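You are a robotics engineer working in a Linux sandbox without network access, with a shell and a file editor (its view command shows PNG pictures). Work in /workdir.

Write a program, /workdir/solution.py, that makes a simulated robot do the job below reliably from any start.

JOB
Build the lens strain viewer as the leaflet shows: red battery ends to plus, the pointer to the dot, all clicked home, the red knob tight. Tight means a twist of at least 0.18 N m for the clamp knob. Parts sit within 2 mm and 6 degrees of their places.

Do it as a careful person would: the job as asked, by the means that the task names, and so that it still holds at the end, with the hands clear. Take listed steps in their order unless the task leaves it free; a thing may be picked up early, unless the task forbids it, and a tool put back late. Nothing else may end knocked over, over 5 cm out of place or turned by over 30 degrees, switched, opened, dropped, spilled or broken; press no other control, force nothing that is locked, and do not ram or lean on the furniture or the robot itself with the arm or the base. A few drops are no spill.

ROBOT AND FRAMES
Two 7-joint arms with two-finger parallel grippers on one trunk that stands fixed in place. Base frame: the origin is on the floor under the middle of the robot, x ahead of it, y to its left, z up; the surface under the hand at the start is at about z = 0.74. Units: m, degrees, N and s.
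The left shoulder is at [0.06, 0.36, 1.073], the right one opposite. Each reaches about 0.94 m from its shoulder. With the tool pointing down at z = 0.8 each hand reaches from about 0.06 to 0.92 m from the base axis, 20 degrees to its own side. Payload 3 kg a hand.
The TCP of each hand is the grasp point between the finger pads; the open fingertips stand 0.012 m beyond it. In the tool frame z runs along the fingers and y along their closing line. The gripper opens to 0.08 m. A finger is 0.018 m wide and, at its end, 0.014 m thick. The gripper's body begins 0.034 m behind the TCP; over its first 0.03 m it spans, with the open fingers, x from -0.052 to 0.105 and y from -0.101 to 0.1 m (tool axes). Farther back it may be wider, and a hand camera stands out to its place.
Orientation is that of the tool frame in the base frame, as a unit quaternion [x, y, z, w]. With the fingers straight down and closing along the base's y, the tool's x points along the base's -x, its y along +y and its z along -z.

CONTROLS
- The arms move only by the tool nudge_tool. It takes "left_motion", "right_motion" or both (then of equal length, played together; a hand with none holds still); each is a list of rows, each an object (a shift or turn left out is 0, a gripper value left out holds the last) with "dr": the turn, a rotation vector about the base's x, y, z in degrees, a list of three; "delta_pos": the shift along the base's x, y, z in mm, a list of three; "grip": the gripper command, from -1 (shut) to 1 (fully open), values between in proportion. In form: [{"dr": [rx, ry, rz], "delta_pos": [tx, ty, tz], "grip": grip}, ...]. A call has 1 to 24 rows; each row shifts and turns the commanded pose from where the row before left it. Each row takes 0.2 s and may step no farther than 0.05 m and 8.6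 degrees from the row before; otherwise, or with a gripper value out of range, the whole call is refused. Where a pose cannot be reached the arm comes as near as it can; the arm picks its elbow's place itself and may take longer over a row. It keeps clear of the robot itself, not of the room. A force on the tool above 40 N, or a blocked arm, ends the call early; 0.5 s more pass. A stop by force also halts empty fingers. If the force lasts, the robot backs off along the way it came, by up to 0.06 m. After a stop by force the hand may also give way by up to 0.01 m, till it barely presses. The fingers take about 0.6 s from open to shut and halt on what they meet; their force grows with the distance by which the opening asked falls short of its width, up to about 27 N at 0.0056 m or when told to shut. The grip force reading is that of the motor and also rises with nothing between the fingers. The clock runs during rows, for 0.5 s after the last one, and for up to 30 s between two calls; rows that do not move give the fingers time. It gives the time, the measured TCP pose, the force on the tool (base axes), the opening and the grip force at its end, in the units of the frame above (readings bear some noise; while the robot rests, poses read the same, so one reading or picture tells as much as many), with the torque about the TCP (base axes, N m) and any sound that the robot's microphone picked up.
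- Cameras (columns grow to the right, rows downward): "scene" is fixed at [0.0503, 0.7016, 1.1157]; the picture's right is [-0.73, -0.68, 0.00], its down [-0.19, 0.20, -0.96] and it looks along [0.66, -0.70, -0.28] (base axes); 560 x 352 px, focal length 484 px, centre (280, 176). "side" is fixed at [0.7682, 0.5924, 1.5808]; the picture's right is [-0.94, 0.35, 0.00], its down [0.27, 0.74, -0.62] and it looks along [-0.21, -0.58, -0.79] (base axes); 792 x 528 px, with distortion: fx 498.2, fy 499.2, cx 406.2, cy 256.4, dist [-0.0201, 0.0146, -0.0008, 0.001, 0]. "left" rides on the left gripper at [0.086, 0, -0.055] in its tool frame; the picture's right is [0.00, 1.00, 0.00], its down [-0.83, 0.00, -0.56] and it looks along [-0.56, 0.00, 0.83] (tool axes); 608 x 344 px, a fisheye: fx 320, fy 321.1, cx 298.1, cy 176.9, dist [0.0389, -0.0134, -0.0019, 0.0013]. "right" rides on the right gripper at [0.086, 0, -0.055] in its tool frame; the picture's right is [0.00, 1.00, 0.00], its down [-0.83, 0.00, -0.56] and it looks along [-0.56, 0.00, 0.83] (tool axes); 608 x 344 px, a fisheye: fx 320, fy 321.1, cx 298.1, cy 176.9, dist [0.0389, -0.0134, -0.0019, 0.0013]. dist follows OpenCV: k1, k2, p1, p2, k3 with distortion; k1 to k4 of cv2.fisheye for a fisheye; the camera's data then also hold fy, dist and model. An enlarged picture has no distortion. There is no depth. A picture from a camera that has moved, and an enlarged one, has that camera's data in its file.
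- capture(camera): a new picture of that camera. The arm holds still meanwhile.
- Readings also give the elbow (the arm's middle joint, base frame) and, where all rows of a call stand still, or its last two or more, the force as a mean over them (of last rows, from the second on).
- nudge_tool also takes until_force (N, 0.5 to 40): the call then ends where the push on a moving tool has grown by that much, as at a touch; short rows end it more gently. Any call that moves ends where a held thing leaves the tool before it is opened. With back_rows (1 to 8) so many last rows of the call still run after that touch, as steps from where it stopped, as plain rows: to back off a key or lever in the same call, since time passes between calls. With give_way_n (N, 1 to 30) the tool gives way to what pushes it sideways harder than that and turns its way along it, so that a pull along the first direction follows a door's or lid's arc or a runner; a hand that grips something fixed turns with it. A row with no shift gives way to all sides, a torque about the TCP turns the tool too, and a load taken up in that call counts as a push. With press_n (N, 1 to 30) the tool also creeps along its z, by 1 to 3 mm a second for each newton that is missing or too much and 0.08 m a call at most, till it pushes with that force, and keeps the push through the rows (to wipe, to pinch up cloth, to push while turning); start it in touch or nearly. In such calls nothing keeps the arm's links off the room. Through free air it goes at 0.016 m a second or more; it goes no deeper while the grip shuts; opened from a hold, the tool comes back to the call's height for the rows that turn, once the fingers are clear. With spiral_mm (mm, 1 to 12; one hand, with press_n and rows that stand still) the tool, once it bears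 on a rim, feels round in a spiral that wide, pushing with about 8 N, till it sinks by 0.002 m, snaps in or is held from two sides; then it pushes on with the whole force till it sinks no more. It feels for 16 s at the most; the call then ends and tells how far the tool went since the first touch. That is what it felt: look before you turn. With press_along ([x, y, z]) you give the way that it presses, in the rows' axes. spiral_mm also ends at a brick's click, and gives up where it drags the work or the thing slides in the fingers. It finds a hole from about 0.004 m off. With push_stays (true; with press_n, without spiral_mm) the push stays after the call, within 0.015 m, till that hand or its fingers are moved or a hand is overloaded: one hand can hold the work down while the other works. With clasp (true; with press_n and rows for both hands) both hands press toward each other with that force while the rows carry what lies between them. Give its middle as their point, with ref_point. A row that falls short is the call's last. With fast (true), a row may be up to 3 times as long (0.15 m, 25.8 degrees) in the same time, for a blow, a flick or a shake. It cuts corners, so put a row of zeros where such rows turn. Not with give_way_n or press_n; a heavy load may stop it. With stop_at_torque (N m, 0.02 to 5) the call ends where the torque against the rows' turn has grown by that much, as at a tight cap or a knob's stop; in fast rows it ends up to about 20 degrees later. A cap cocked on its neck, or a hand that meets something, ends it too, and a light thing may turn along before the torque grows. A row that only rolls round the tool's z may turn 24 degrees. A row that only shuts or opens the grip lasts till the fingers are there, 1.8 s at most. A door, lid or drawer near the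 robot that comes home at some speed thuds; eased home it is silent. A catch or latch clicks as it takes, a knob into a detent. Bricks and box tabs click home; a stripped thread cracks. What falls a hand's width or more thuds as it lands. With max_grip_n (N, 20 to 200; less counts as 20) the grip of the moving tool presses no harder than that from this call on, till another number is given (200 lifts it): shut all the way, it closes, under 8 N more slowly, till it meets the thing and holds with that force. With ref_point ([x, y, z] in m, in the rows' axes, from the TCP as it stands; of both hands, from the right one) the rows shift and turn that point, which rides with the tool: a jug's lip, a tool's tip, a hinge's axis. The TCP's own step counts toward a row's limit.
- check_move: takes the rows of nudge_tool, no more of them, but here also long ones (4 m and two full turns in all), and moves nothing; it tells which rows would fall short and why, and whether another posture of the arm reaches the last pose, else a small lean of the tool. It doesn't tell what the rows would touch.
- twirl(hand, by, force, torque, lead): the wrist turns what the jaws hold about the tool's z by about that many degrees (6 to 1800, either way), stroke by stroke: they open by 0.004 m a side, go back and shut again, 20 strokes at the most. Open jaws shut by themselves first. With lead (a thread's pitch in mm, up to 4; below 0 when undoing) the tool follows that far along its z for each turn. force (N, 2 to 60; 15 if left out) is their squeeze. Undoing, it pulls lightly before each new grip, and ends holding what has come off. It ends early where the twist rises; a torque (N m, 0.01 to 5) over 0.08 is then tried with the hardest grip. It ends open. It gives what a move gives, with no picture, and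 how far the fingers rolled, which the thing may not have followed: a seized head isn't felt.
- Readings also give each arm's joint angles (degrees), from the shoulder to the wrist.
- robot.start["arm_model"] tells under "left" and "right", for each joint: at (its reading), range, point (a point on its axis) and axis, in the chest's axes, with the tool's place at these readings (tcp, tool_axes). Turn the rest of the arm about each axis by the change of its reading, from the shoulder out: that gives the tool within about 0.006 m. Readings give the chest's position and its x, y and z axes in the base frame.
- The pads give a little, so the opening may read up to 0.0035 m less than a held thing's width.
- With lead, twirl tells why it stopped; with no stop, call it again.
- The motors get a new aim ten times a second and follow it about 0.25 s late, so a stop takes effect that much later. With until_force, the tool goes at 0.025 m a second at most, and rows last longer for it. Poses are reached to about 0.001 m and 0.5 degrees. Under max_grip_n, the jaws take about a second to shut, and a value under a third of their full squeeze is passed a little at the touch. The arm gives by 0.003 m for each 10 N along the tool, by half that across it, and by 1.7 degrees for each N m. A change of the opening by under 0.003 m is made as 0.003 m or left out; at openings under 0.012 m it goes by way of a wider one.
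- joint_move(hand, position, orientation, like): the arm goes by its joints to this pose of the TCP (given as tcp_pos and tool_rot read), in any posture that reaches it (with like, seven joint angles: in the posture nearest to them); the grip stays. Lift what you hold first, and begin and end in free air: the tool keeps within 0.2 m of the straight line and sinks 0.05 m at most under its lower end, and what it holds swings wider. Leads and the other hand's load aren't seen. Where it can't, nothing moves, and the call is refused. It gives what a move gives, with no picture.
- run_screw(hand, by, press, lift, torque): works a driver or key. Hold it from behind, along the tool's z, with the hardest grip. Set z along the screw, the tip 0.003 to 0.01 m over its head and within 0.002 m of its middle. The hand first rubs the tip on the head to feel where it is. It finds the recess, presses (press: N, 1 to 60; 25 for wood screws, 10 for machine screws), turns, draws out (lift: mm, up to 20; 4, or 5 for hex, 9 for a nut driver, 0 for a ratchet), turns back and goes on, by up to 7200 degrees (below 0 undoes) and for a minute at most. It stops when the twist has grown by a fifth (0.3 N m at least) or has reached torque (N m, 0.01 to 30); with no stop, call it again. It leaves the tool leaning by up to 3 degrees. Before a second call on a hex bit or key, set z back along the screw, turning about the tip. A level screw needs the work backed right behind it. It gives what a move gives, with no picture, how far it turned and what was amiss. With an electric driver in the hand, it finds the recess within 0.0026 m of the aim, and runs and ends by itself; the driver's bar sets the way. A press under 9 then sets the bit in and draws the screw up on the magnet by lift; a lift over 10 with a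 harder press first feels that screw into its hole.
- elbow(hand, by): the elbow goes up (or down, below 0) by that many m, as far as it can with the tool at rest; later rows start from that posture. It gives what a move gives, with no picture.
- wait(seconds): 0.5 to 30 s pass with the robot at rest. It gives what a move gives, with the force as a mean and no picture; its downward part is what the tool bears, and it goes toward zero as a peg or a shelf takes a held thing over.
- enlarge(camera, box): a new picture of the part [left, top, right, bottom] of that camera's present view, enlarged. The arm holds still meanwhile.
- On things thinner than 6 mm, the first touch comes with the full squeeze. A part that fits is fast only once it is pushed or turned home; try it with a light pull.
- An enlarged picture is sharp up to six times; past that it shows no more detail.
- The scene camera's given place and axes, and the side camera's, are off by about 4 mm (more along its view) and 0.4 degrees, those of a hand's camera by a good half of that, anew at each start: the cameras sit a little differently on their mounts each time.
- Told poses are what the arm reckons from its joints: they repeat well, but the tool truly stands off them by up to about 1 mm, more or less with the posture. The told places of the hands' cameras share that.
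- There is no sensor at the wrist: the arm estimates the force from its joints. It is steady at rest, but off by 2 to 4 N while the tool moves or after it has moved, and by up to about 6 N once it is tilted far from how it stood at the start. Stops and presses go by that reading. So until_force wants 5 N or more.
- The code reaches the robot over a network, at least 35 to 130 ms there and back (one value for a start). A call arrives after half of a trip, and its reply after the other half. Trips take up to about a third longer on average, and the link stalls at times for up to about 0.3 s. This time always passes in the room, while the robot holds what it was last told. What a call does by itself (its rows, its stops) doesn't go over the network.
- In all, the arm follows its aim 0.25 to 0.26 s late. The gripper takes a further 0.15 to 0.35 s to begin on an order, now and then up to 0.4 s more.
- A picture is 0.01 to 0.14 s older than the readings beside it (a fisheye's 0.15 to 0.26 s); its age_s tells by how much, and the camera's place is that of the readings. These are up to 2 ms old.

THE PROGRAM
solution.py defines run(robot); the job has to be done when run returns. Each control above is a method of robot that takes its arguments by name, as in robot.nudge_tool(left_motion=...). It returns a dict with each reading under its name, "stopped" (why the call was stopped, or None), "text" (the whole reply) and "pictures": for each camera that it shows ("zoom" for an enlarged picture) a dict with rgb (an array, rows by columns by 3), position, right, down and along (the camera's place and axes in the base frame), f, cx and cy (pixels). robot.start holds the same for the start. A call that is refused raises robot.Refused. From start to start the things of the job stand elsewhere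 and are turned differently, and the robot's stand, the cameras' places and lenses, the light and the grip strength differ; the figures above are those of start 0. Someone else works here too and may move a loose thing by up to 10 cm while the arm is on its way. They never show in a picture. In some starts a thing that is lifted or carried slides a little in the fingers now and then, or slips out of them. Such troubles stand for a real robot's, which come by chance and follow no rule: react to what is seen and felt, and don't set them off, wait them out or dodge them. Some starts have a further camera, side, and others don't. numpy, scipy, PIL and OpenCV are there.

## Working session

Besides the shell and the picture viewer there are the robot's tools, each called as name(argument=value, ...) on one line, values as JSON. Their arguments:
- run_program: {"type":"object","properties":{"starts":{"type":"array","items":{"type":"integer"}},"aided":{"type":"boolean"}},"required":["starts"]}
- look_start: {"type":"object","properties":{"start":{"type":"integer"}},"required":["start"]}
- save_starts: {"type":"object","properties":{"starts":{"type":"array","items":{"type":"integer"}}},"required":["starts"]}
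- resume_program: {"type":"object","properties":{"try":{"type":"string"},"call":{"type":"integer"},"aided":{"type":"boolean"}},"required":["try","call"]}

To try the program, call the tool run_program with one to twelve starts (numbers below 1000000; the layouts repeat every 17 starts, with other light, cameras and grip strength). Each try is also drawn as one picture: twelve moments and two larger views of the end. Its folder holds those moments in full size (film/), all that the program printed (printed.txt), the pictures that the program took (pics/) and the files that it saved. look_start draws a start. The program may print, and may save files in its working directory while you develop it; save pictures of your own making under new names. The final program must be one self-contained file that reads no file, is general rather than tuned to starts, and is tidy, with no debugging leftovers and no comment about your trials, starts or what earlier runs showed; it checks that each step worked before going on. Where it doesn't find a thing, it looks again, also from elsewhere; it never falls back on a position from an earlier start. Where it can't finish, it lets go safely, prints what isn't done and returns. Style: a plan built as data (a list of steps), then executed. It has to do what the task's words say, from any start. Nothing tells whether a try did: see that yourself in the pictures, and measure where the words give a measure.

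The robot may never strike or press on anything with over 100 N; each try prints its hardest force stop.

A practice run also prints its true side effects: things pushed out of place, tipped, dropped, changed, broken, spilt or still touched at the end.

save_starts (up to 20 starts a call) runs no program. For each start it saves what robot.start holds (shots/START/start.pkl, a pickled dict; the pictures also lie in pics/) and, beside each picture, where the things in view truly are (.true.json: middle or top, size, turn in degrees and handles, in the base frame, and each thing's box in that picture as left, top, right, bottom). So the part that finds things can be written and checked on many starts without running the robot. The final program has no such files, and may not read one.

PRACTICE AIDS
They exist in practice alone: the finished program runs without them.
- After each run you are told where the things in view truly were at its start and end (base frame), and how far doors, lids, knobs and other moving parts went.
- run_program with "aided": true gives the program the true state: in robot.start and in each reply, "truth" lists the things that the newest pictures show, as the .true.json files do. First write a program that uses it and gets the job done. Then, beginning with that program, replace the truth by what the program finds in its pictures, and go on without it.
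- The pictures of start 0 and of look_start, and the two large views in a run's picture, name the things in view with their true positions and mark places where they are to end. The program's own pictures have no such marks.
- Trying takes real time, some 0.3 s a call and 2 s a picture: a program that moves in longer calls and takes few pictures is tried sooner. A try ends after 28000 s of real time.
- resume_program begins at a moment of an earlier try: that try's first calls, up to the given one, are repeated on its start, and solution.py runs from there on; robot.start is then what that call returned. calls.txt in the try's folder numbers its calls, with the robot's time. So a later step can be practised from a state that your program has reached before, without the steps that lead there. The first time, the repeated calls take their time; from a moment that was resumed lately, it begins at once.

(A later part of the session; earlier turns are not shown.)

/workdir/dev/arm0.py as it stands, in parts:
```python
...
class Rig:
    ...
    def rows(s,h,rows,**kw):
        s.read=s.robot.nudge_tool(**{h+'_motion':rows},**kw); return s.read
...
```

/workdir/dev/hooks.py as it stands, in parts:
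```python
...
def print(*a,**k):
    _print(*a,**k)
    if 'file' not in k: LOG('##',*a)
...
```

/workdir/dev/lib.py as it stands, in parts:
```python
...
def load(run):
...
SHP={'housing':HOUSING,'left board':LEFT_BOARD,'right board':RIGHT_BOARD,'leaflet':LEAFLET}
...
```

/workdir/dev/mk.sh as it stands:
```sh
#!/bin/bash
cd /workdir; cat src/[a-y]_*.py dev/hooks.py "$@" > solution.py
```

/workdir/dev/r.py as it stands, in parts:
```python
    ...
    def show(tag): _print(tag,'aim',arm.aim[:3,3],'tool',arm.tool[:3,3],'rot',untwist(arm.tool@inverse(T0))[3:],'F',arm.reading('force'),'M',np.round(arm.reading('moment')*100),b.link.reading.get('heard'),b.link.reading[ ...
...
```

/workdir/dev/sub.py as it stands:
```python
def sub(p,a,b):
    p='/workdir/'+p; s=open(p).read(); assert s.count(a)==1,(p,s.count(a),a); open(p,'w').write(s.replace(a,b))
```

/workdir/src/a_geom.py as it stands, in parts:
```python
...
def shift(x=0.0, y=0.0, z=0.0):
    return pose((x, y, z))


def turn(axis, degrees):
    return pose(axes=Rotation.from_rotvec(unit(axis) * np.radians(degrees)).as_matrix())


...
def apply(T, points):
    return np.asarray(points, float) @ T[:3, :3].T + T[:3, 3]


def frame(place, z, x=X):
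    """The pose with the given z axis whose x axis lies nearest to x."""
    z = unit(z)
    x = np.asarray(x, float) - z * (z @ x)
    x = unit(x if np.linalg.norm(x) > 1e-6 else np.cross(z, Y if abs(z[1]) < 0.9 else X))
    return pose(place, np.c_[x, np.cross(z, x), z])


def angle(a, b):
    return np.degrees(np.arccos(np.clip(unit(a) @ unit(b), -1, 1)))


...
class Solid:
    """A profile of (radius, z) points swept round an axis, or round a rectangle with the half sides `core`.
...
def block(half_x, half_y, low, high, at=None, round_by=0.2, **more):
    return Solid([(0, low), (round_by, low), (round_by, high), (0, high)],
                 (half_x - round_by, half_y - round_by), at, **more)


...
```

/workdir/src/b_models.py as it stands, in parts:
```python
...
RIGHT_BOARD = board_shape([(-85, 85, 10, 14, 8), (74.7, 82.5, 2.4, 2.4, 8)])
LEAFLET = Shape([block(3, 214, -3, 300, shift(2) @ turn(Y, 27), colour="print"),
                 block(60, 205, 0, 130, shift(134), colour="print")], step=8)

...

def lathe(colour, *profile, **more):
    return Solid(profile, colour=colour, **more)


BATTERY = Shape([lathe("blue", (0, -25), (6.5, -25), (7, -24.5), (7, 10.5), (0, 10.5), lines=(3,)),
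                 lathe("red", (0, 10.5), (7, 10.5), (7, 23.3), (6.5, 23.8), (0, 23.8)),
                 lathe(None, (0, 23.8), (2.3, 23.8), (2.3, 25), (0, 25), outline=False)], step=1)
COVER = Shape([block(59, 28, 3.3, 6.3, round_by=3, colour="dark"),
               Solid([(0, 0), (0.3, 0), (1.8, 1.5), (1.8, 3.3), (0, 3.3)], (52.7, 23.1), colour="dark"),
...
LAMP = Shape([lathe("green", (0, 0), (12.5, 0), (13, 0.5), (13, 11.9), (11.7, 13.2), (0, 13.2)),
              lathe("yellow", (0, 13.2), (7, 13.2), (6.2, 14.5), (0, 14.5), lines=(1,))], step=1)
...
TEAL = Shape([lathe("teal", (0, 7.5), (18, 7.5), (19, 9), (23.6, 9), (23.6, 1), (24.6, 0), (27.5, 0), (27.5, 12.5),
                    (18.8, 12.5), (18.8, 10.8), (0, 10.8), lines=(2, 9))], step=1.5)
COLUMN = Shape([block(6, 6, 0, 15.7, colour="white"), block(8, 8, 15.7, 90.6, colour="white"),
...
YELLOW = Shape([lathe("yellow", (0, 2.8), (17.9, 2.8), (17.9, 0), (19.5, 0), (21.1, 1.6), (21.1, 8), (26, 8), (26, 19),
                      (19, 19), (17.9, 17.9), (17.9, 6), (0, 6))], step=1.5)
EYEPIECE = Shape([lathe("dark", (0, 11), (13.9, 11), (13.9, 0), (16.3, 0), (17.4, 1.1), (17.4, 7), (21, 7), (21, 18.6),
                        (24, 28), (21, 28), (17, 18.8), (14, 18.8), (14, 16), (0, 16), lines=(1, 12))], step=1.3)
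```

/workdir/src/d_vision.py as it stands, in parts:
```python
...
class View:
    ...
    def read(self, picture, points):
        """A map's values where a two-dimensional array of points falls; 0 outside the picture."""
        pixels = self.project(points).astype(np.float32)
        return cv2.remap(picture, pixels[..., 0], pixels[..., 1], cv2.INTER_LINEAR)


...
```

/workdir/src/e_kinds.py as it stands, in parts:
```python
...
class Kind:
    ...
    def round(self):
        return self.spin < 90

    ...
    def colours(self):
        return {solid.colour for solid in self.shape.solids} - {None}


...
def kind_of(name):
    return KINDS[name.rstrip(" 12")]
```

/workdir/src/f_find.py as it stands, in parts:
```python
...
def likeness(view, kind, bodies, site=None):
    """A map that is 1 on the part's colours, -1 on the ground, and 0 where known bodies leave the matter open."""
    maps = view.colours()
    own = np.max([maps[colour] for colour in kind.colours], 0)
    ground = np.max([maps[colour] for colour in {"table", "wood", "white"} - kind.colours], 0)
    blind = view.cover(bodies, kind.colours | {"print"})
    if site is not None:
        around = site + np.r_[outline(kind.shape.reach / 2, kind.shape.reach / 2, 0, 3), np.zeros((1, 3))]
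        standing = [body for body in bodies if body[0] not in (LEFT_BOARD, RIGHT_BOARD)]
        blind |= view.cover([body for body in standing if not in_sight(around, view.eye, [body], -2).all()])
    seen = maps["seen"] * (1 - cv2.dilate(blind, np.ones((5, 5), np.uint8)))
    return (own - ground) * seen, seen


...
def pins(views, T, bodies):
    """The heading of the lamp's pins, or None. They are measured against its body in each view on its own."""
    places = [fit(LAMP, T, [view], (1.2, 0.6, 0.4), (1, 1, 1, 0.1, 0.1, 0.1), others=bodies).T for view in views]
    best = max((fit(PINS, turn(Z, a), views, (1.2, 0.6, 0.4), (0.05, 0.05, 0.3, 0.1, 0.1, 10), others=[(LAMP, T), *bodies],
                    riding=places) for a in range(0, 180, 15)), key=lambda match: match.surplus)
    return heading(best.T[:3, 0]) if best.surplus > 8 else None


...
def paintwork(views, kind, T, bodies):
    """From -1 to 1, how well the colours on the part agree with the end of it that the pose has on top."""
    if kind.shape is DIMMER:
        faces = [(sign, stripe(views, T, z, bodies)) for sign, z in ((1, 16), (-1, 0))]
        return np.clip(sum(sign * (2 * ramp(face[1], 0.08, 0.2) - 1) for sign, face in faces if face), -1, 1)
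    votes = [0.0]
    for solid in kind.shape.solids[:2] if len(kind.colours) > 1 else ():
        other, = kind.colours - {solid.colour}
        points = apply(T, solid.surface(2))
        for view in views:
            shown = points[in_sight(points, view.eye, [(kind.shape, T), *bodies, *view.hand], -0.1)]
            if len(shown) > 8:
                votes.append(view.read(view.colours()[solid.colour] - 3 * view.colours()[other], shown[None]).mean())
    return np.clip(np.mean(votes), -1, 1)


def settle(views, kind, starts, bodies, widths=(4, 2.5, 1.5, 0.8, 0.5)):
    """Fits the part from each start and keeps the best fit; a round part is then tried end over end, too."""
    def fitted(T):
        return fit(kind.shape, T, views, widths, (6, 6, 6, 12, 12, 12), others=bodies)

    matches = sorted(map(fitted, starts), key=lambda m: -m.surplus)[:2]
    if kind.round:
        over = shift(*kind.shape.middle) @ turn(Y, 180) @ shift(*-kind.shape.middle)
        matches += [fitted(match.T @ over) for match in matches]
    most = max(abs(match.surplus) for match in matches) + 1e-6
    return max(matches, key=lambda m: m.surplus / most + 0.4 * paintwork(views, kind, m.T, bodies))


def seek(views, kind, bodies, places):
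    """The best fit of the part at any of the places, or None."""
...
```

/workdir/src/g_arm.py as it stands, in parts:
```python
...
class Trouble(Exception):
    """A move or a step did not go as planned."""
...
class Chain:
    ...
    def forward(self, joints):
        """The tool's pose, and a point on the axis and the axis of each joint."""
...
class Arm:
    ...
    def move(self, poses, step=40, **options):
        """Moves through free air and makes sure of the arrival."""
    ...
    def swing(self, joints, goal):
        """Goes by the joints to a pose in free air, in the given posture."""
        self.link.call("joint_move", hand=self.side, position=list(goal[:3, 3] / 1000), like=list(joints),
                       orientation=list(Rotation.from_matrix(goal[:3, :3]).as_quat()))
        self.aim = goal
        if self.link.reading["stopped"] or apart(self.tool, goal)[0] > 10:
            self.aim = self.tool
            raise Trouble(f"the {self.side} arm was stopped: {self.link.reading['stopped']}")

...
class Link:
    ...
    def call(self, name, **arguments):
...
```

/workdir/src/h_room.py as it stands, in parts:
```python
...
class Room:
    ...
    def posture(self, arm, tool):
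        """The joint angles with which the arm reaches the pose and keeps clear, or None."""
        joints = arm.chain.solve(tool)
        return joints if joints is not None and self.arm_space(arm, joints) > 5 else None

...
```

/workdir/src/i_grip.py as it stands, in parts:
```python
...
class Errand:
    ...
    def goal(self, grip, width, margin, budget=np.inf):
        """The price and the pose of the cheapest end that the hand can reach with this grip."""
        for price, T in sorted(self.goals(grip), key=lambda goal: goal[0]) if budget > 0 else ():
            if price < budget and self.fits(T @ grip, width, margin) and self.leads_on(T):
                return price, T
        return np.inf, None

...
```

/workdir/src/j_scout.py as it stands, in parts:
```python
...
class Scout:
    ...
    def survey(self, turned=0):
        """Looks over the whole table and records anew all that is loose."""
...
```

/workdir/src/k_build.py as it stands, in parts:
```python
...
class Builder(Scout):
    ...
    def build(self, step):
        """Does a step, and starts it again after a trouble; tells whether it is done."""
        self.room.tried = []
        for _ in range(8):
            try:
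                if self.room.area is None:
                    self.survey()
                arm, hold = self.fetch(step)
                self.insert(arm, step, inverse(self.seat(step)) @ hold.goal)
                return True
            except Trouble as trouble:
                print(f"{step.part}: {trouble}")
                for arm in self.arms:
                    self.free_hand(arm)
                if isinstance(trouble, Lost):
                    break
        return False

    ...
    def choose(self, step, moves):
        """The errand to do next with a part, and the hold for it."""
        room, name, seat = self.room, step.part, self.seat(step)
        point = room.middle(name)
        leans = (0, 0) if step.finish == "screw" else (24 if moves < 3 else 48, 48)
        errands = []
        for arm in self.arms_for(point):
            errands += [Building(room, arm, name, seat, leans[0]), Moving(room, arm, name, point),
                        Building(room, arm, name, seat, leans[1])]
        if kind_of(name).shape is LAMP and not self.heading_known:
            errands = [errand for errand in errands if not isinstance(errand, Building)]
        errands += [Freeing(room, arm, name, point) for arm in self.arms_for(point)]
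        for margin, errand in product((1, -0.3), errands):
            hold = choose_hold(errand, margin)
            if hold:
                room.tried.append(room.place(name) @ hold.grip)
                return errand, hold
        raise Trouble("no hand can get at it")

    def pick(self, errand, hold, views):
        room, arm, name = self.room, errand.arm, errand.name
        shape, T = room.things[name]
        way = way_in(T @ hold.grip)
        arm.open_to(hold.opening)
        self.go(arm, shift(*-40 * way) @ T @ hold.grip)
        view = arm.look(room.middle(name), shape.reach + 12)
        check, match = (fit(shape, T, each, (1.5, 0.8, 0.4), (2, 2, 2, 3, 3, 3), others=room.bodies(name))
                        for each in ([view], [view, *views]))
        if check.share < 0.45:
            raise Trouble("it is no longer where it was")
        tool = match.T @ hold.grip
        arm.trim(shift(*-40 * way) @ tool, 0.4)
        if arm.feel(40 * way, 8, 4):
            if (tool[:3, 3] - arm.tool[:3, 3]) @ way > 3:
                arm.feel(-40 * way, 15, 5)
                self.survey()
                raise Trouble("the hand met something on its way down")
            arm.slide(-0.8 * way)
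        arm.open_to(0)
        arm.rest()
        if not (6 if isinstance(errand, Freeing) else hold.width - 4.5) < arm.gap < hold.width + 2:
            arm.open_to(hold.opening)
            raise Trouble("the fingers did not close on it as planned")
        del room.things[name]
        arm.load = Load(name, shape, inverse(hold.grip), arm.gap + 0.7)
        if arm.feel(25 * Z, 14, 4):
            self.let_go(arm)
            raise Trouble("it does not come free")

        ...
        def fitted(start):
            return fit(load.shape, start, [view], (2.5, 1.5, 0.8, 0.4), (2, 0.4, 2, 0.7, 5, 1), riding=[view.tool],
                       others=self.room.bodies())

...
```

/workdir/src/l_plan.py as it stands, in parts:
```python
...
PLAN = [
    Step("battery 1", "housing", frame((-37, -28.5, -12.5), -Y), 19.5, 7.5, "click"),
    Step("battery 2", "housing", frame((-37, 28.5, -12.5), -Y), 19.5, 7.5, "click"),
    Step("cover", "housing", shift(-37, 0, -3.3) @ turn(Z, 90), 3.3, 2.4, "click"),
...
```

```bash
cd /workdir && cat > dev/t.py <<'E'
from sub import sub
sub('src/k_build.py','''        if check.share < 0.45:
            raise Trouble("it is no longer where it was")''','''        if check.share < 0.45 and check.surplus < -10:
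            raise Trouble("it is no longer where it was")''')
sub('src/k_build.py','''                return errand, hold
        raise Trouble("no hand can get at it")''','''                return errand, hold
        del room.things[name], self.last_seen[name]
        raise Trouble("no hand can get at it")''')
sub('src/b_models.py','''colour="print"),
                 block(60, 205, 0, 130, shift(134), colour="print")]''','''colour="any"),
                 block(60, 205, 0, 130, shift(134), colour="any")]''')
sub('src/f_find.py','kind.colours | {"print"}','kind.colours | {"any"}')
sub('src/e_kinds.py','- {None}','- {None, "any"}')
sub('src/b_models.py','''def lathe(colour, *profile, **more):
    return Solid(profile, colour=colour, **more)
''','''def lathe(colour, *profile, **more):
    return Solid(profile, colour=colour, **more)


def pane(radius, low, high):
    """A glass or a filter, in which any colour may show."""
    return lathe("any", (0, low), (radius, low), (radius, high), (0, high), outline=False)
''')
sub('src/b_models.py','(18.8, 12.5), (18.8, 10.8), (0, 10.8), lines=(2, 9))], step=1.5)','(18.8, 12.5), (18.8, 10.8), (0, 10.8), lines=(2, 9)), pane(18.8, 9, 10.8)], step=1.5)')
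sub('src/b_models.py','(19, 19), (17.9, 17.9), (17.9, 6), (0, 6))], step=1.5)','(19, 19), (17.9, 17.9), (17.9, 6), (0, 6)), pane(17.9, 2.8, 6)], step=1.5)')
sub('src/b_models.py','(14, 18.8), (14, 16), (0, 16), lines=(1, 12))], step=1.3)','(14, 18.8), (14, 16), (0, 16), lines=(1, 12)),\n                  pane(13.9, 11, 16)], step=1.3)')
sub('src/l_plan.py','''frame((-37, -28.5, -12.5), -Y), 19.5, 7.5, "click")''','''frame((-37, -27.9, -12.5), -Y), 19.5, 9, "click")''')
sub('src/l_plan.py','''frame((-37, 28.5, -12.5), -Y), 19.5, 7.5, "click")''','''frame((-37, 29.4, -12.5), -Y), 19.5, 9, "click")''')
sub('src/g_arm.py','''        """Goes by the joints to a pose in free air, in the given posture."""
        self.link.call("joint_move", hand=self.side, position=list(goal[:3, 3] / 1000), like=list(joints),
                       orientation=list(Rotation.from_matrix(goal[:3, :3]).as_quat()))
''','''        """Goes by the joints to a pose in free air, in the given posture; where that is refused, the same way by rows."""
        try:
            self.link.call("joint_move", hand=self.side, position=list(goal[:3, 3] / 1000), like=list(joints),
                           orientation=list(Rotation.from_matrix(goal[:3, :3]).as_quat()))
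        except Trouble:
            way = [self.chain.forward(each)[0] for each in np.linspace(self.joints, joints, 7)[1:-1]]
            return self.move([*way, goal], 25)
''')
sub('src/f_find.py','''    matches = sorted(map(fitted, starts), key=lambda m: -m.surplus)[:2]
    if kind.round:
        over = shift(*kind.shape.middle) @ turn(Y, 180) @ shift(*-kind.shape.middle)
        matches += [fitted(match.T @ over) for match in matches]
''','''    matches = sorted(map(fitted, starts), key=lambda m: -m.surplus)[:2]
    if kind.round:
        over = shift(*kind.shape.middle) @ turn(Y, 180) @ shift(*-kind.shape.middle)
        matches += [fitted(match.T @ over) for match in matches]
        matches.append(fitted(max(matches[len(matches) // 2:], key=lambda m: m.surplus).T @ over))
''')
sub('src/f_find.py','''    votes = [0.0]
    for solid''','''    near = [view for view in views if np.linalg.norm(view.eye - T[:3, 3]) < 220]
    votes = [1.0, 1.0] if kind.shape is LAMP and near and pins(near, T, bodies) is not None else [0.0]
    for solid''')
sub('src/f_find.py','''how well the colours on the part agree with''','''how well the colours on the part, or its pins, agree with''')
E
cd dev && python t.py && cat > ti.py <<'E'
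"""replays logged close inspections: python ti.py PART RUNGLOB..."""
from lib import *
import re,time
NM={'battery':'battery','cover':'battery cover','dimmer knob':'dimmer knob','lamp':'lamp module','diffuser cup':'diffuser cup','teal ring':'teal filter ring','column':'square column','filter arm':'filter arm','clamp knob':'clamp knob','yellow ring':'yellow filter ring','eyepiece':'eyepiece'}
name=sys.argv[1]
for g in sys.argv[2:]:
  for d in sorted(glob.glob('/workdir/runs/'+g+'*')):
    L=re.findall(r'inspect %s #([\d,]+)'%name,open(d+'/log.txt').read())
    if not L: continue
    V=load(d)
    for l in L:
        vs=[V[int(k)] for k in l.split(',')][:2]; kind=kind_of(name)
        bodies=[(SHP.get(m) or kind_of(m).shape,P) for m,P in vs[0].things.items() if m!=name]; T=vs[0].things[name]
        t0=time.time(); m=settle(vs,kind,[T],bodies)
        if m.share<.8: m=max(m,seek(vs,kind,bodies,[apply(T,kind.shape.middle)]) or m,key=lambda m:m.surplus)
        c=apply(m.T,kind.shape.middle-[0,0,3.9*(kind.shape is LAMP)]); tr=[t for t in vs[-1].truth if t['name']==NM[kind.name]]
        t=min(tr,key=lambda t:np.linalg.norm(np.array(t['centre'])*1000-c)) if tr else None
        print(d[-11:],l,'%.2f paint %.2f %.0fs'%(m.share,paintwork(vs,kind,m.T,bodies),time.time()-t0),t and ((c-np.array(t['centre'])*1000).round(1),round(angle(m.T[:3,2],Z)),t['tilt']))
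E
python ti.py lamp 034 035 033_start53 033_start65
```

```text
034_start72 55,56 1.00 paint 0.50 2s (array([ 1. ,  0.4, -0.2]), 0, 0)
034_start73 55,56 0.99 paint 0.51 2s (array([ 0.8,  1.1, -0.6]), 1, 0)
034_start74 56,57 0.94 paint 0.51 2s (array([ 0.2, -0.6, -0.6]), 32, 32)
034_start75 50,51 0.98 paint 0.84 2s (array([ 0.8,  0.2, -0.1]), 179, 180)
034_start75 54,55 1.00 paint 0.94 2s (array([ 0.1,  0.3, -0.1]), 179, 180)
034_start75 58,59 0.98 paint 0.87 2s (array([-0.1,  0.1, -0.4]), 90, 90)
034_start75 62,63 0.98 paint 0.65 5s (array([ 0.6,  0.4, -0.7]), 33, 32)
034_start76 55,56 0.99 paint 0.90 2s (array([-0.2, -0. , -0.1]), 179, 180)
034_start76 59,60 0.99 paint 0.93 2s (array([-0.3, -0.3,  0.2]), 180, 180)
034_start76 63,64 1.00 paint 0.93 2s (array([ 0. ,  0.3, -0.2]), 180, 180)
034_start76 67,68 1.00 paint 0.93 2s (array([ 0.5, -0.1, -0.2]), 180, 180)
034_start76 71,72 0.99 paint 0.94 2s (array([ 0.2, -0.1, -0.2]), 180, 180)
034_start76 75,76 1.00 paint 0.93 2s (array([ 0.2, -0.1, -0.2]), 180, 180)
034_start76 79,80 1.00 paint 0.93 2s (array([ 0.3,  0.1, -0.1]), 180, 180)
034_start76 83,84 0.99 paint 0.94 2s (array([ 0.3, -0.5, -0.3]), 180, 180)
034_start76 87,88 1.00 paint 0.93 2s (array([ 0.2,  0.2, -0. ]), 180, 180)
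034_start76 91,92 0.98 paint 0.93 2s (array([ 0.2,  0.2, -0.4]), 180, 180)
034_start76 95,96 1.00 paint 0.93 2s (array([-0.1, -0.3, -0.1]), 179, 180)
034_start76 99,100 1.00 paint 0.94 2s (array([ 0.6, -0.6, -0.3]), 179, 180)
034_start76 103,104 1.00 paint 0.94 2s (array([-0. ,  0.3, -0.1]), 180, 180)
034_start76 107,108 0.99 paint 0.94 2s (array([ 0.3,  0.4, -0.2]), 179, 180)
034_start76 111,112 1.00 paint 0.93 2s (array([-0.1, -0.5, -0.1]), 179, 180)
034_start76 115,116 1.00 paint 0.93 2s (array([-0.2,  0.4, -0.3]), 180, 180)
034_start76 119,120 0.98 paint 0.94 2s (array([-0.1,  0.5, -0.2]), 179, 180)
034_start76 123,124 1.00 paint 0.93 2s (array([0.5, 0.2, 0.1]), 179, 180)
034_start76 127,128 1.00 paint 0.93 2s (array([ 0.4,  0.3, -0.2]), 180, 180)
034_start76 131,132 1.00 paint 0.93 2s (array([ 0.2, -0.5, -0.2]), 180, 180)
034_start76 135,136 0.99 paint 0.94 2s (array([ 0.2, -0.5, -0.3]), 180, 180)
034_start76 139,140 1.00 paint 0.93 2s (array([ 0.5, -0.5, -0.3]), 179, 180)
034_start76 143,144 1.00 paint 0.94 2s (array([ 0.3, -0.1, -0.3]), 179, 180)
034_start76 147,148 0.99 paint 0.94 2s (array([ 0.4, -0.3, -0.3]), 180, 180)
034_start76 151,152 0.99 paint 0.93 2s (array([ 0.4,  0.4, -0.1]), 180, 180)
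034_start76 155,156 0.98 paint 0.94 2s (array([ 0.3, -0.3, -0.3]), 180, 180)
034_start76 159,160 0.98 paint 0.94 2s (array([ 0.1, -0.2, -0.2]), 179, 180)
034_start76 163,164 1.00 paint 0.94 2s (array([ 0.8,  0. , -0.1]), 180, 180)
034_start76 167,168 0.99 paint 0.93 2s (array([-0.2,  0.6,  0. ]), 180, 180)
034_start76 171,172 1.00 paint 0.94 4s (array([ 0.6,  0.2, -0.2]), 180, 180)
034_start76 175,176 1.00 paint 0.93 2s (array([ 0.5, -0.1, -0.1]), 180, 180)
034_start76 179,180 1.00 paint 0.93 1s (array([ 0.9, -0.1, -0.5]), 180, 180)
034_start76 183,184 1.00 paint 0.94 2s (array([ 0.1, -0.6, -0.1]), 180, 180)
034_start76 187,188 0.99 paint 0.93 2s (array([-0.2,  0. , -0. ]), 179, 180)
034_start76 191,192 0.98 paint 0.93 2s (array([-0.3, -0.3, -0.1]), 180, 180)
034_start76 195,196 0.99 paint 0.93 2s (array([ 0.6,  0. , -0.1]), 179, 180)
034_start76 199,200 1.00 paint 0.94 2s (array([ 0.4, -0.5, -0.2]), 180, 180)
034_start76 203,204 1.00 paint 0.93 2s (array([ 0.2,  0.4, -0.1]), 180, 180)
034_start76 207,208 0.99 paint 0.94 2s (array([ 0.6,  0.4, -0.3]), 180, 180)
034_start76 211,212 1.00 paint 0.94 1s (array([ 0.2,  0.3, -0.2]), 180, 180)
035_start68 52,53 1.00 paint 0.94 2s (array([-0.6, -0.3, -0.4]), 179, 180)
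035_start68 56,57 1.00 paint 0.77 2s (array([-0.2,  0.1, -0.6]), 90, 90)
035_start68 60,61 0.97 paint 0.64 1s (array([-0.2, -0.3, -0.1]), 180, 180)
035_start68 64,65 0.97 paint 0.68 2s (array([ 0.2, -0. , -0.7]), 88, 90)
035_start68 68,69 0.97 paint 0.40 5s (array([ 0.4,  0.4, -0.6]), 33, 32)
035_start76 91,92 1.00 paint 0.91 2s (array([-0.1, -0.2, -0.6]), 178, 180)
035_start76 95,96 0.99 paint 0.68 2s (array([-0.1,  0.2, -0.3]), 90, 90)
035_start76 99,100 0.97 paint 0.69 1s (array([ 0.5,  0.3, -0.2]), 179, 180)
035_start76 103,104 0.99 paint 0.70 2s (array([-0.4,  0.1, -0.6]), 90, 90)
035_start76 107,108 0.99 paint 0.46 5s (array([ 0.5,  0.2, -0.7]), 33, 32)
035_start77 53,54 1.00 paint 0.52 2s (array([-0.7,  0.5, -0.4]), 1, 0)
035_start79 55,56 1.00 paint 0.51 2s (array([-0.2,  0.5, -0.4]), 1, 0)
035_start80 51,52 1.00 paint 0.52 2s (array([-0.3,  0.4, -0.3]), 1, 0)
035_start84 48,49 1.00 paint 0.81 2s (array([-0.2,  0.6, -0.5]), 90, 90)
035_start84 52,53 1.00 paint 0.72 2s (array([-0.5,  0.6, -0.2]), 90, 90)
035_start84 56,57 0.98 paint 0.38 5s (array([-0.2,  0.6, -0.6]), 32, 32)
035_start84 60,61 0.99 paint 0.29 2s (array([ 0.4,  0.3, -0.7]), 32, 32)
035_start84 64,65 0.94 paint 0.72 2s (array([-0.1,  0.2, -0.1]), 90, 90)
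035_start84 68,69 0.99 paint 0.43 5s (array([ 0.5,  0.3, -0.5]), 32, 32)
033_start53 57,58,59 0.99 paint 0.31 2s (array([-0.3, -0.7, -0.8]), 0, 0)
033_start65 62,63,64 1.00 paint 0.33 1s (array([-0.4, -0.3, -0.3]), 0, 0)
```

```bash
cd /workdir && cat > dev/t.py <<'E'
from sub import sub
sub('src/k_build.py','''        del room.things[name], self.last_seen[name]
''','''        self.survey()
''')
E
cd dev && python t.py && cd .. && dev/mk.sh && python -c "import solution" && rm -f log.txt
```

```text
(no output)
```

run_program(starts=[86,88,90,95,98], aided=true)

```text
start 86: the program ran to its end; ended at 1379 s after 761 calls; force stops 1, the hardest at 40 N; side effects: none; picture: runs/036_start86/film.png
truly, at the start (base frame, m): diffuser cup middle [0.459, -0.328, 0.761], turned -111.0 degrees; teal filter ring middle [0.566, -0.407, 0.756], turned -48.0 degrees; filter arm middle [0.674, 0.327, 0.771], turned -90.0 degrees; yellow filter ring middle [0.476, -0.198, 0.761], turned 21.0 degrees; eyepiece middle [0.672, -0.314, 0.766], turned 33.0 degrees; battery middle [0.661, 0.478, 0.747], turned -167.0 degrees; battery middle [0.612, 0.119, 0.747], turned -52.0 degrees; battery cover middle [0.468, 0.42, 0.757], turned -167.0 degrees; lamp module middle [0.663, -0.472, 0.751], turned -85.0 degrees; square column middle [0.669, 0.205, 0.821], turned -90.0 degrees; clamp knob middle [0.599, -0.171, 0.759], turned -160.0 degrees; dimmer knob middle [0.542, -0.212, 0.76], turned 66.0 degrees; left strain viewer parts board middle [0.599, 0.285, 0.755], turned -90.0 degrees; right strain viewer parts board middle [0.599, -0.275, 0.75], turned -90.0 degrees; viewer housing middle [0.629, 0.005, 0.764], turned -90.0 degrees; strain viewer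 leaflet middle [0.902, -0.014, 0.873], turned -102.0 degrees
truly, at the end (base frame, m): diffuser cup middle [0.658, 0.006, 0.792], turned -67.0 degrees; teal filter ring middle [0.658, 0.007, 0.804], turned -95.0 degrees; filter arm middle [0.658, 0.033, 0.87], turned -90.0 degrees; yellow filter ring middle [0.658, 0.006, 0.87], turned 22.0 degrees; eyepiece middle [0.658, 0.006, 0.886], turned 33.0 degrees; battery middle [0.59, -0.023, 0.767], turned -90.0 degrees; battery middle [0.59, 0.034, 0.766], turned -90.0 degrees; battery cover middle [0.59, 0.006, 0.783], turned 90.0 degrees; lamp module middle [0.658, 0.006, 0.79], turned -90.0 degrees; square column middle [0.658, 0.074, 0.829], turned -90.0 degrees; clamp knob middle [0.658, 0.074, 0.89], turned -158.0 degrees; dimmer knob middle [0.66, -0.06, 0.786], turned -89.0 degrees
battery 1: built in
battery 2: built in
cover: it does not show well in the fingers
cover: built in
dimmer knob: built in
lamp: built in
diffuser cup: built in
teal ring: built in
column: built in
filter arm: built in
clamp knob: built in
yellow ring: built in
eyepiece: built in

start 88: the program ran to its end; ended at 1152 s after 753 calls; force stops 0; side effects: none; picture: runs/036_start88/film.png
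truly, at the start (base frame, m): diffuser cup middle [0.503, -0.243, 0.766], turned 7.0 degrees; teal filter ring middle [0.527, -0.356, 0.756], turned 130.0 degrees; filter arm middle [0.556, 0.378, 0.771], turned -88.0 degrees; yellow filter ring middle [0.44, -0.348, 0.761], turned -22.0 degrees; eyepiece middle [0.462, -0.138, 0.766], turned 30.0 degrees; battery middle [0.681, 0.227, 0.747], turned -77.0 degrees; battery middle [0.543, 0.159, 0.747], turned 164.0 degrees; battery cover middle [0.45, 0.398, 0.761], turned 63.0 degrees; lamp module middle [0.575, -0.049, 0.751], turned 64.0 degrees; square column middle [0.556, 0.256, 0.821], turned -88.0 degrees; clamp knob middle [0.366, -0.291, 0.753], turned 108.0 degrees; dimmer knob middle [0.555, -0.188, 0.76], turned 24.0 degrees; right strain viewer parts board middle [0.499, -0.225, 0.75], turned -90.0 degrees; viewer housing middle [0.529, 0.055, 0.764], turned -90.0 degrees; left strain viewer parts board middle [0.482, 0.333, 0.755], turned -88.0 degrees; strain viewer leaflet middle [0.83, 0.136, 0.873], turned -76.0 degrees
truly, at the end (base frame, m): diffuser cup middle [0.503, -0.243, 0.766], turned 7.0 degrees; teal filter ring middle [0.527, -0.356, 0.756], turned 130.0 degrees; filter arm middle [0.556, 0.378, 0.771], turned -88.0 degrees; yellow filter ring middle [0.44, -0.348, 0.761], turned -22.0 degrees; eyepiece middle [0.462, -0.138, 0.766], turned 30.0 degrees; battery middle [0.489, 0.023, 0.774], turned -88.0 degrees; battery middle [0.486, 0.085, 0.766], turned -88.0 degrees; battery cover middle [0.488, 0.053, 0.793], turned 93.0 degrees; lamp module middle [0.575, -0.049, 0.751], turned 64.0 degrees; square column middle [0.556, 0.256, 0.821], turned -88.0 degrees; clamp knob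 middle [0.366, -0.291, 0.753], turned 108.0 degrees; dimmer knob middle [0.555, -0.188, 0.76], turned 24.0 degrees
battery 1: pressed in fully, but no click was heard
battery 1: built in
battery 2: the left arm was stopped: stopped (left hand): the held thing left the tool; the commanded pose is now the measured one
battery 2: built in
cover: it does not go into its seat
cover: something is in the way over its seat
cover: something is in the way over its seat
cover: it does not go into its seat
cover: it does not go into its seat
cover: it does not go into its seat
cover: it does not go into its seat
cover: the housing did not stay in its place
Not done: cover, dimmer knob, lamp, diffuser cup, teal ring, column, filter arm, clamp knob, yellow ring, eyepiece

start 90: the program ran to its end; ended at 1257 s after 752 calls; force stops 0; side effects: none; picture: runs/036_start90/film.png
truly, at the start (base frame, m): diffuser cup middle [0.638, -0.34, 0.766], turned 43.0 degrees; teal filter ring middle [0.482, -0.317, 0.758], turned 75.0 degrees; filter arm middle [0.602, 0.416, 0.771], turned -85.0 degrees; yellow filter ring middle [0.67, -0.214, 0.761], turned -155.0 degrees; eyepiece middle [0.535, -0.22, 0.766], turned 80.0 degrees; battery middle [0.509, 0.149, 0.747], turned 37.0 degrees; battery middle [0.362, 0.402, 0.747], turned -139.0 degrees; battery cover middle [0.529, 0.314, 0.761], turned -91.0 degrees; lamp module middle [0.527, -0.11, 0.763], turned -58.0 degrees; square column middle [0.608, 0.294, 0.821], turned -85.0 degrees; clamp knob middle [0.462, -0.155, 0.759], turned 92.0 degrees; dimmer knob middle [0.433, -0.112, 0.752], turned 83.0 degrees; right strain viewer parts board middle [0.568, -0.219, 0.75], turned -96.0 degrees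; left strain viewer parts board middle [0.531, 0.368, 0.755], turned -85.0 degrees; viewer housing middle [0.579, 0.055, 0.764], turned -90.0 degrees; strain viewer leaflet middle [0.836, -0.067, 0.873], turned -95.0 degrees
truly, at the end (base frame, m): diffuser cup middle [0.609, 0.056, 0.792], turned 41.0 degrees; teal filter ring middle [0.609, 0.056, 0.804], turned 77.0 degrees; filter arm middle [0.609, 0.083, 0.87], turned -90.0 degrees; yellow filter ring middle [0.61, 0.057, 0.87], turned -140.0 degrees; eyepiece middle [0.609, 0.056, 0.886], turned 81.0 degrees; battery middle [0.541, 0.084, 0.767], turned -89.0 degrees; battery middle [0.541, 0.027, 0.767], turned -89.0 degrees; battery cover middle [0.541, 0.056, 0.783], turned -89.0 degrees; lamp module middle [0.609, 0.056, 0.79], turned -90.0 degrees; square column middle [0.609, 0.124, 0.829], turned 0.0 degrees; clamp knob middle [0.609, 0.124, 0.89], turned 89.0 degrees; dimmer knob middle [0.611, -0.01, 0.786], turned -90.0 degrees
battery 1: the battery 1 slipped out of the fingers
battery 1: built in
battery 2: built in
cover: built in
dimmer knob: it is no longer where it was
dimmer knob: built in
lamp: built in
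diffuser cup: built in
teal ring: built in
column: built in
filter arm: the left arm was stopped: stopped (left hand): the held thing left the tool; the commanded pose is now the measured one
filter arm: built in
clamp knob: built in
yellow ring: built in
eyepiece: built in

start 95: the program ran to its end; ended at 990 s after 597 calls; force stops 0; side effects: none; picture: runs/036_start95/film.png
truly, at the start (base frame, m): diffuser cup middle [0.358, -0.37, 0.76], turned 88.0 degrees; teal filter ring middle [0.38, -0.442, 0.758], turned 70.0 degrees; filter arm middle [0.562, 0.255, 0.771], turned -92.0 degrees; yellow filter ring middle [0.621, -0.404, 0.761], turned 4.0 degrees; eyepiece middle [0.521, -0.413, 0.766], turned -16.0 degrees; battery middle [0.378, 0.18, 0.759], turned 43.0 degrees; battery middle [0.461, 0.093, 0.759], turned 147.0 degrees; battery cover middle [0.472, 0.266, 0.761], turned -92.0 degrees; lamp module middle [0.487, -0.199, 0.753], turned 31.0 degrees; square column middle [0.553, 0.133, 0.821], turned -92.0 degrees; clamp knob middle [0.405, -0.243, 0.75], turned 4.0 degrees; dimmer knob middle [0.485, -0.504, 0.76], turned 59.0 degrees; viewer housing middle [0.529, -0.095, 0.764], turned -90.0 degrees; left strain viewer parts board middle [0.485, 0.216, 0.755], turned -92.0 degrees; right strain viewer parts board middle [0.502, -0.381, 0.75], turned -92.0 degrees; strain viewer leaflet middle [0.813, -0.085, 0.873], turned -75.0 degrees
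truly, at the end (base frame, m): diffuser cup middle [0.56, -0.094, 0.792], turned 165.0 degrees; teal filter ring middle [0.56, -0.094, 0.804], turned 70.0 degrees; filter arm middle [0.559, -0.067, 0.87], turned -90.0 degrees; yellow filter ring middle [0.559, -0.094, 0.87], turned 4.0 degrees; eyepiece middle [0.559, -0.094, 0.886], turned -15.0 degrees; battery middle [0.491, -0.066, 0.767], turned -90.0 degrees; battery middle [0.491, -0.123, 0.766], turned -90.0 degrees; battery cover middle [0.491, -0.095, 0.783], turned -90.0 degrees; lamp module middle [0.559, -0.095, 0.79], turned 90.0 degrees; square column middle [0.559, -0.027, 0.829], turned -89.0 degrees; clamp knob middle [0.559, -0.027, 0.89], turned -50.0 degrees; dimmer knob middle [0.561, -0.161, 0.786], turned -90.0 degrees
battery 1: built in
battery 2: built in
cover: built in
dimmer knob: built in
lamp: built in
diffuser cup: built in
teal ring: built in
column: the left arm has no clear way
column: the left arm has no clear way
column: the left arm has no clear way
column: the left arm has no clear way
column: the left arm has no clear way
column: built in
filter arm: built in
clamp knob: built in
yellow ring: built in
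eyepiece: built in

start 98: the program ran to its end; ended at 1280 s after 804 calls; force stops 0; side effects: none; picture: runs/036_start98/film.png
truly, at the start (base frame, m): diffuser cup middle [0.409, -0.288, 0.766], turned -69.0 degrees; teal filter ring middle [0.519, -0.318, 0.758], turned 79.0 degrees; filter arm middle [0.513, 0.372, 0.771], turned -96.0 degrees; yellow filter ring middle [0.451, -0.194, 0.761], turned 26.0 degrees; eyepiece middle [0.571, -0.148, 0.76], turned -90.0 degrees; battery middle [0.556, 0.231, 0.747], turned 86.0 degrees; battery middle [0.443, 0.247, 0.759], turned 34.0 degrees; battery cover middle [0.317, 0.283, 0.761], turned -28.0 degrees; lamp module middle [0.346, -0.16, 0.764], turned -80.0 degrees; square column middle [0.494, 0.252, 0.821], turned -96.0 degrees; clamp knob middle [0.432, -0.107, 0.759], turned 40.0 degrees; dimmer knob middle [0.405, -0.349, 0.76], turned 177.0 degrees; viewer housing middle [0.479, 0.055, 0.764], turned -90.0 degrees; left strain viewer parts board middle [0.434, 0.339, 0.755], turned -96.0 degrees; strain viewer leaflet middle [0.719, -0.006, 0.873], turned -94.0 degrees; right strain viewer parts board middle [0.444, -0.229, 0.75], turned -80.0 degrees
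truly, at the end (base frame, m): diffuser cup middle [0.509, 0.056, 0.792], turned -70.0 degrees; teal filter ring middle [0.509, 0.057, 0.804], turned 77.0 degrees; filter arm middle [0.508, 0.083, 0.87], turned -91.0 degrees; yellow filter ring middle [0.508, 0.057, 0.87], turned 22.0 degrees; eyepiece middle [0.508, 0.056, 0.886], turned -56.0 degrees; battery middle [0.441, 0.084, 0.766], turned -90.0 degrees; battery middle [0.441, 0.027, 0.767], turned -90.0 degrees; battery cover middle [0.441, 0.056, 0.783], turned -90.0 degrees; lamp module middle [0.509, 0.056, 0.79], turned -90.0 degrees; square column middle [0.509, 0.124, 0.829], turned -90.0 degrees; clamp knob middle [0.509, 0.124, 0.89], turned 27.0 degrees; dimmer knob middle [0.511, -0.01, 0.786], turned -90.0 degrees
battery 1: pressed in fully, but no click was heard
battery 1: built in
battery 2: built in
cover: it does not go into its seat
cover: it does not go into its seat
cover: it does not go into its seat
cover: built in
dimmer knob: built in
lamp: built in
diffuser cup: built in
teal ring: built in
column: built in
filter arm: built in
clamp knob: built in
yellow ring: built in
eyepiece: built in
```

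```bash
cd /workdir; python dev/sm.py 036 | cut -c1-190 | grep -v "lamp| choose"
```

```text
036_start86 built 12 real  1554
  109 battery| choose Freeing left 28s price 34 play 18 tilt 0>0 goal [501. 110. 747.] tilt 90
  124 battery| fit fitted #26 0.16 [-0.1 -0. -0.1 -0. -0. -0. ]
  192 cover| ! nudge_tool ['stopped in row 1 (left hand): the force on the tool passed its limit at 40 N (the readings are from after the stop); the commanded pose is now the measured one']
  202 cover| fit fitted #39 0.39 [ 0.6 -0. 0.2 0.1 -1.3 -0.2]
  202 cover| ## cover: it does not show well in the fingers
  209 cover| fit fitted #40 0.07 [-0. 0. -0. 0. 0. 0.]
  222 cover| inspect cover None 1s MISSING
  231 cover| spot cover [20, 48, 75] #43.. 0s MISSING
  269 cover| spot lamp [20] #46.. 7s at [ 663. -472. 751.] tilt 160 yaw 120 | err [-0.1 -0.3 0.5] true tilt 180 yaw -85
  277 cover| choose Freeing left 29s price 13 play 17 tilt 0>0 goal [622. 488. 754.] tilt 15
  293 cover| fit fitted #61 0.17 [ 0.3 0.1 0.2 0. -0.7 0. ]
036_start88 built 2 real  1257
  52 | spot lamp [20] #0.. 12s at [578. -52. 751.] tilt 120 yaw 107 | err [ 2.5 -2.8 0.5] true tilt 180 yaw 64
  63 battery| choose Freeing left 14s price 10 play 18 tilt 0>0 goal [680. 461. 747.] tilt 90
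  134 battery| push False steps 10 moved
  152 battery| push False steps 10 moved
  153 battery| ## battery 1: pressed in fully, but no click was heard
  154 battery| confirmed at [492. 27. 765.] tilt 90 yaw -0 | err [ -0.1 4.1 -10.9] true tilt 130 yaw -90
  162 battery| choose Freeing left 20s price 20 play 18 tilt 0>0 goal [680. 461. 747.] tilt 91
  168 battery| fit pick #31 0.58 [-0.1 -0. 0. -0. -0. 0. ]
  174 battery| ! joint_move ['head pan, tilt: [4.0, 52.0]', 'heard: thud', 'stopped (left hand): the held thing left the tool; the commanded pose is now the measured one']
  174 battery| ## battery 2: the left arm was stopped: stopped (left hand): the held thing left the tool; the commanded pose is now the measured one
  192 battery| choose Moving left 2s price 33 play 18 tilt 18>18 goal [680. 461. 747.] tilt 90
  285 cover| lower False height 15.4 off [0.4 0.7]
  292 cover| lower False height 15.7 off [ 0.1 -0.2]
  299 cover| lower False height 16.4 off [-0.1 -0.4]
  306 cover| lower False height 16.7 off [-0.4 -0.6]
  308 cover| ## cover: it does not go into its seat
  350 cover| ## cover: something is in the way over its seat
  355 cover| fit fitted #68 0.41 [ 0.5 0. 0.8 0. -0.8 -0. ]
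  389 cover| ## cover: something is in the way over its seat
  396 cover| fit fitted #74 0.83 [-0.8 -0. 3. 0. -0.3 0.2]
  432 cover| fit fitted #79 0.89 [-0.5 -0. 4.4 0.1 -1.9 0.2]
  440 cover| lower False height 8.6 off [ 1.4 -0.6]
  450 cover| lower False height 13.5 off [ 0.7 -0.5]
  457 cover| lower False height 13.0 off [-0.5 -1.1]
  464 cover| lower False height 13.9 off [0.1 0.3]
  466 cover| ## cover: it does not go into its seat
  506 cover| lower False height 10.6 off [ 0.5 -0.2]
  513 cover| lower False height 14.2 off [-0.4 0.5]
  520 cover| lower False height 16.1 off [-0.1 -0.3]
  527 cover| lower False height 15.6 off [ 0.1 -0.3]
  529 cover| ## cover: it does not go into its seat
  568 cover| fit fitted #114 0.87 [ 0.7 0. 3.3 -0.1 -2.1 0.1]
  576 cover| lower False height 7.8 off [ 0.8 -0. ]
  584 cover| fit fitted #118 0.98 [-0.5 -0.1 2.7 0.3 -4. -0.1]
  586 cover| lower False height 12.8 off [0.4 0.9]
  593 cover| lower False height 15.0 off [0.7 0.7]
  600 cover| lower False height 15.8 off [-0.4 0. ]
  602 cover| ## cover: it does not go into its seat
  647 cover| lower False height 15.5 off [0.9 4. ]
  654 cover| lower False height 11.6 off [-0.4 0. ]
036_start90 built 12 real  1532
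  79 battery| ! nudge_tool ['stopped in row 1 (left hand): the held thing left the tool; the commanded pose is now the measured one']
  79 battery| ## battery 1: the battery 1 slipped out of the fingers
  121 battery| lower False height 14.7 off [0.3 0.2]
  144 battery| choose Freeing left 13s price 9 play 18 tilt 0>0 goal [450. 177. 747.] tilt 90
  200 battery| lower False height 10.6 off [0.3 0.4]
  214 battery| confirmed at [542. 85. 765.] tilt 90 yaw 0 | err [-0. 0.6 -2.8] true tilt 135 yaw -89
  269 dimmer | choose Moving right 5s price 45 play 18 tilt 48>36 goal [ 591. -142. 753.] tilt 6
  275 dimmer | fit pick #59 0.00 [0. 0. 0. 0. 0. 0.]
  275 dimmer | ## dimmer knob: it is no longer where it was
  284 dimmer | inspect dimmer knob None 1s MISSING
  299 dimmer | choose Moving right 2s price 75 play 18 tilt 0>0 goal [458. -23. 752.] tilt 90
  330 dimmer | choose Moving right 6s price 45 play 18 tilt 48>36 goal [ 570. -303. 753.] tilt 6
  385 dimmer | lower False height 8.6 off [0.1 0.6]
  600 filter | ! joint_move ['heard: thud', 'stopped (left hand): the held thing left the tool; the commanded pose is now the measured one']
  600 filter | ## filter arm: the left arm was stopped: stopped (left hand): the held thing left the tool; the commanded pose is now the measured one
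036_start95 built 12 real  1237
  52 | spot filter arm [20] #0.. 9s MISSING
  395 column| ## column: the left arm has no clear way
  396 column| ## column: the left arm has no clear way
  397 column| ## column: the left arm has no clear way
  398 column| ## column: the left arm has no clear way
  399 column| ## column: the left arm has no clear way
  474 filter | lower False height 21.8 off [-0.1 -0.4]
036_start98 built 12 real  1555
  91 battery| lower False height 15.0 off [ 0.6 -0.2]
  118 battery| push False steps 12 moved
  135 battery| push False steps 9 moved
  136 battery| ## battery 1: pressed in fully, but no click was heard
  137 battery| confirmed at [442. 28. 766.] tilt 90 yaw -0 | err [ 1.4 1.9 -7.4] true tilt 19 yaw -89
  148 battery| choose Freeing left 17s price 30 play 18 tilt 0>0 goal [631. 359. 747.] tilt 91
  243 cover| lower False height 11.6 off [ 0.3 -0.4]
  250 cover| lower False height 11.4 off [0.1 0.5]
  257 cover| lower False height 11.6 off [ 0.3 -0.7]
  264 cover| lower False height 11.6 off [-0.1 0.2]
  266 cover| ## cover: it does not go into its seat
  293 cover| fit pick #59 0.88 [ 0.7 -0.8 -2.7 -1.5 1.8 0.2]
  307 cover| lower False height 11.3 off [ 0.4 -2.6]
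  314 cover| lower False height 11.1 off [0.1 1.8]
  321 cover| lower False height 11.3 off [-0.7 -0.8]
  328 cover| lower False height 11.5 off [0.7 0.8]
  330 cover| ## cover: it does not go into its seat
  356 cover| fit pick #77 0.90 [ 1.1 -0.6 -2.8 -1.6 1.4 0.3]
  370 cover| lower False height 11.5 off [ 0.1 -0.8]
  377 cover| lower False height 12.0 off [ 0. -0.2]
  384 cover| lower False height 12.2 off [0.2 1. ]
  391 cover| lower False height 11.7 off [-0.4 -0.6]
  393 cover| ## cover: it does not go into its seat
  440 cover| lower False height 11.0 off [ 0.2 -1.6]
  572 diffuse| lower False height 5.6 off [0.3 0. ]
```

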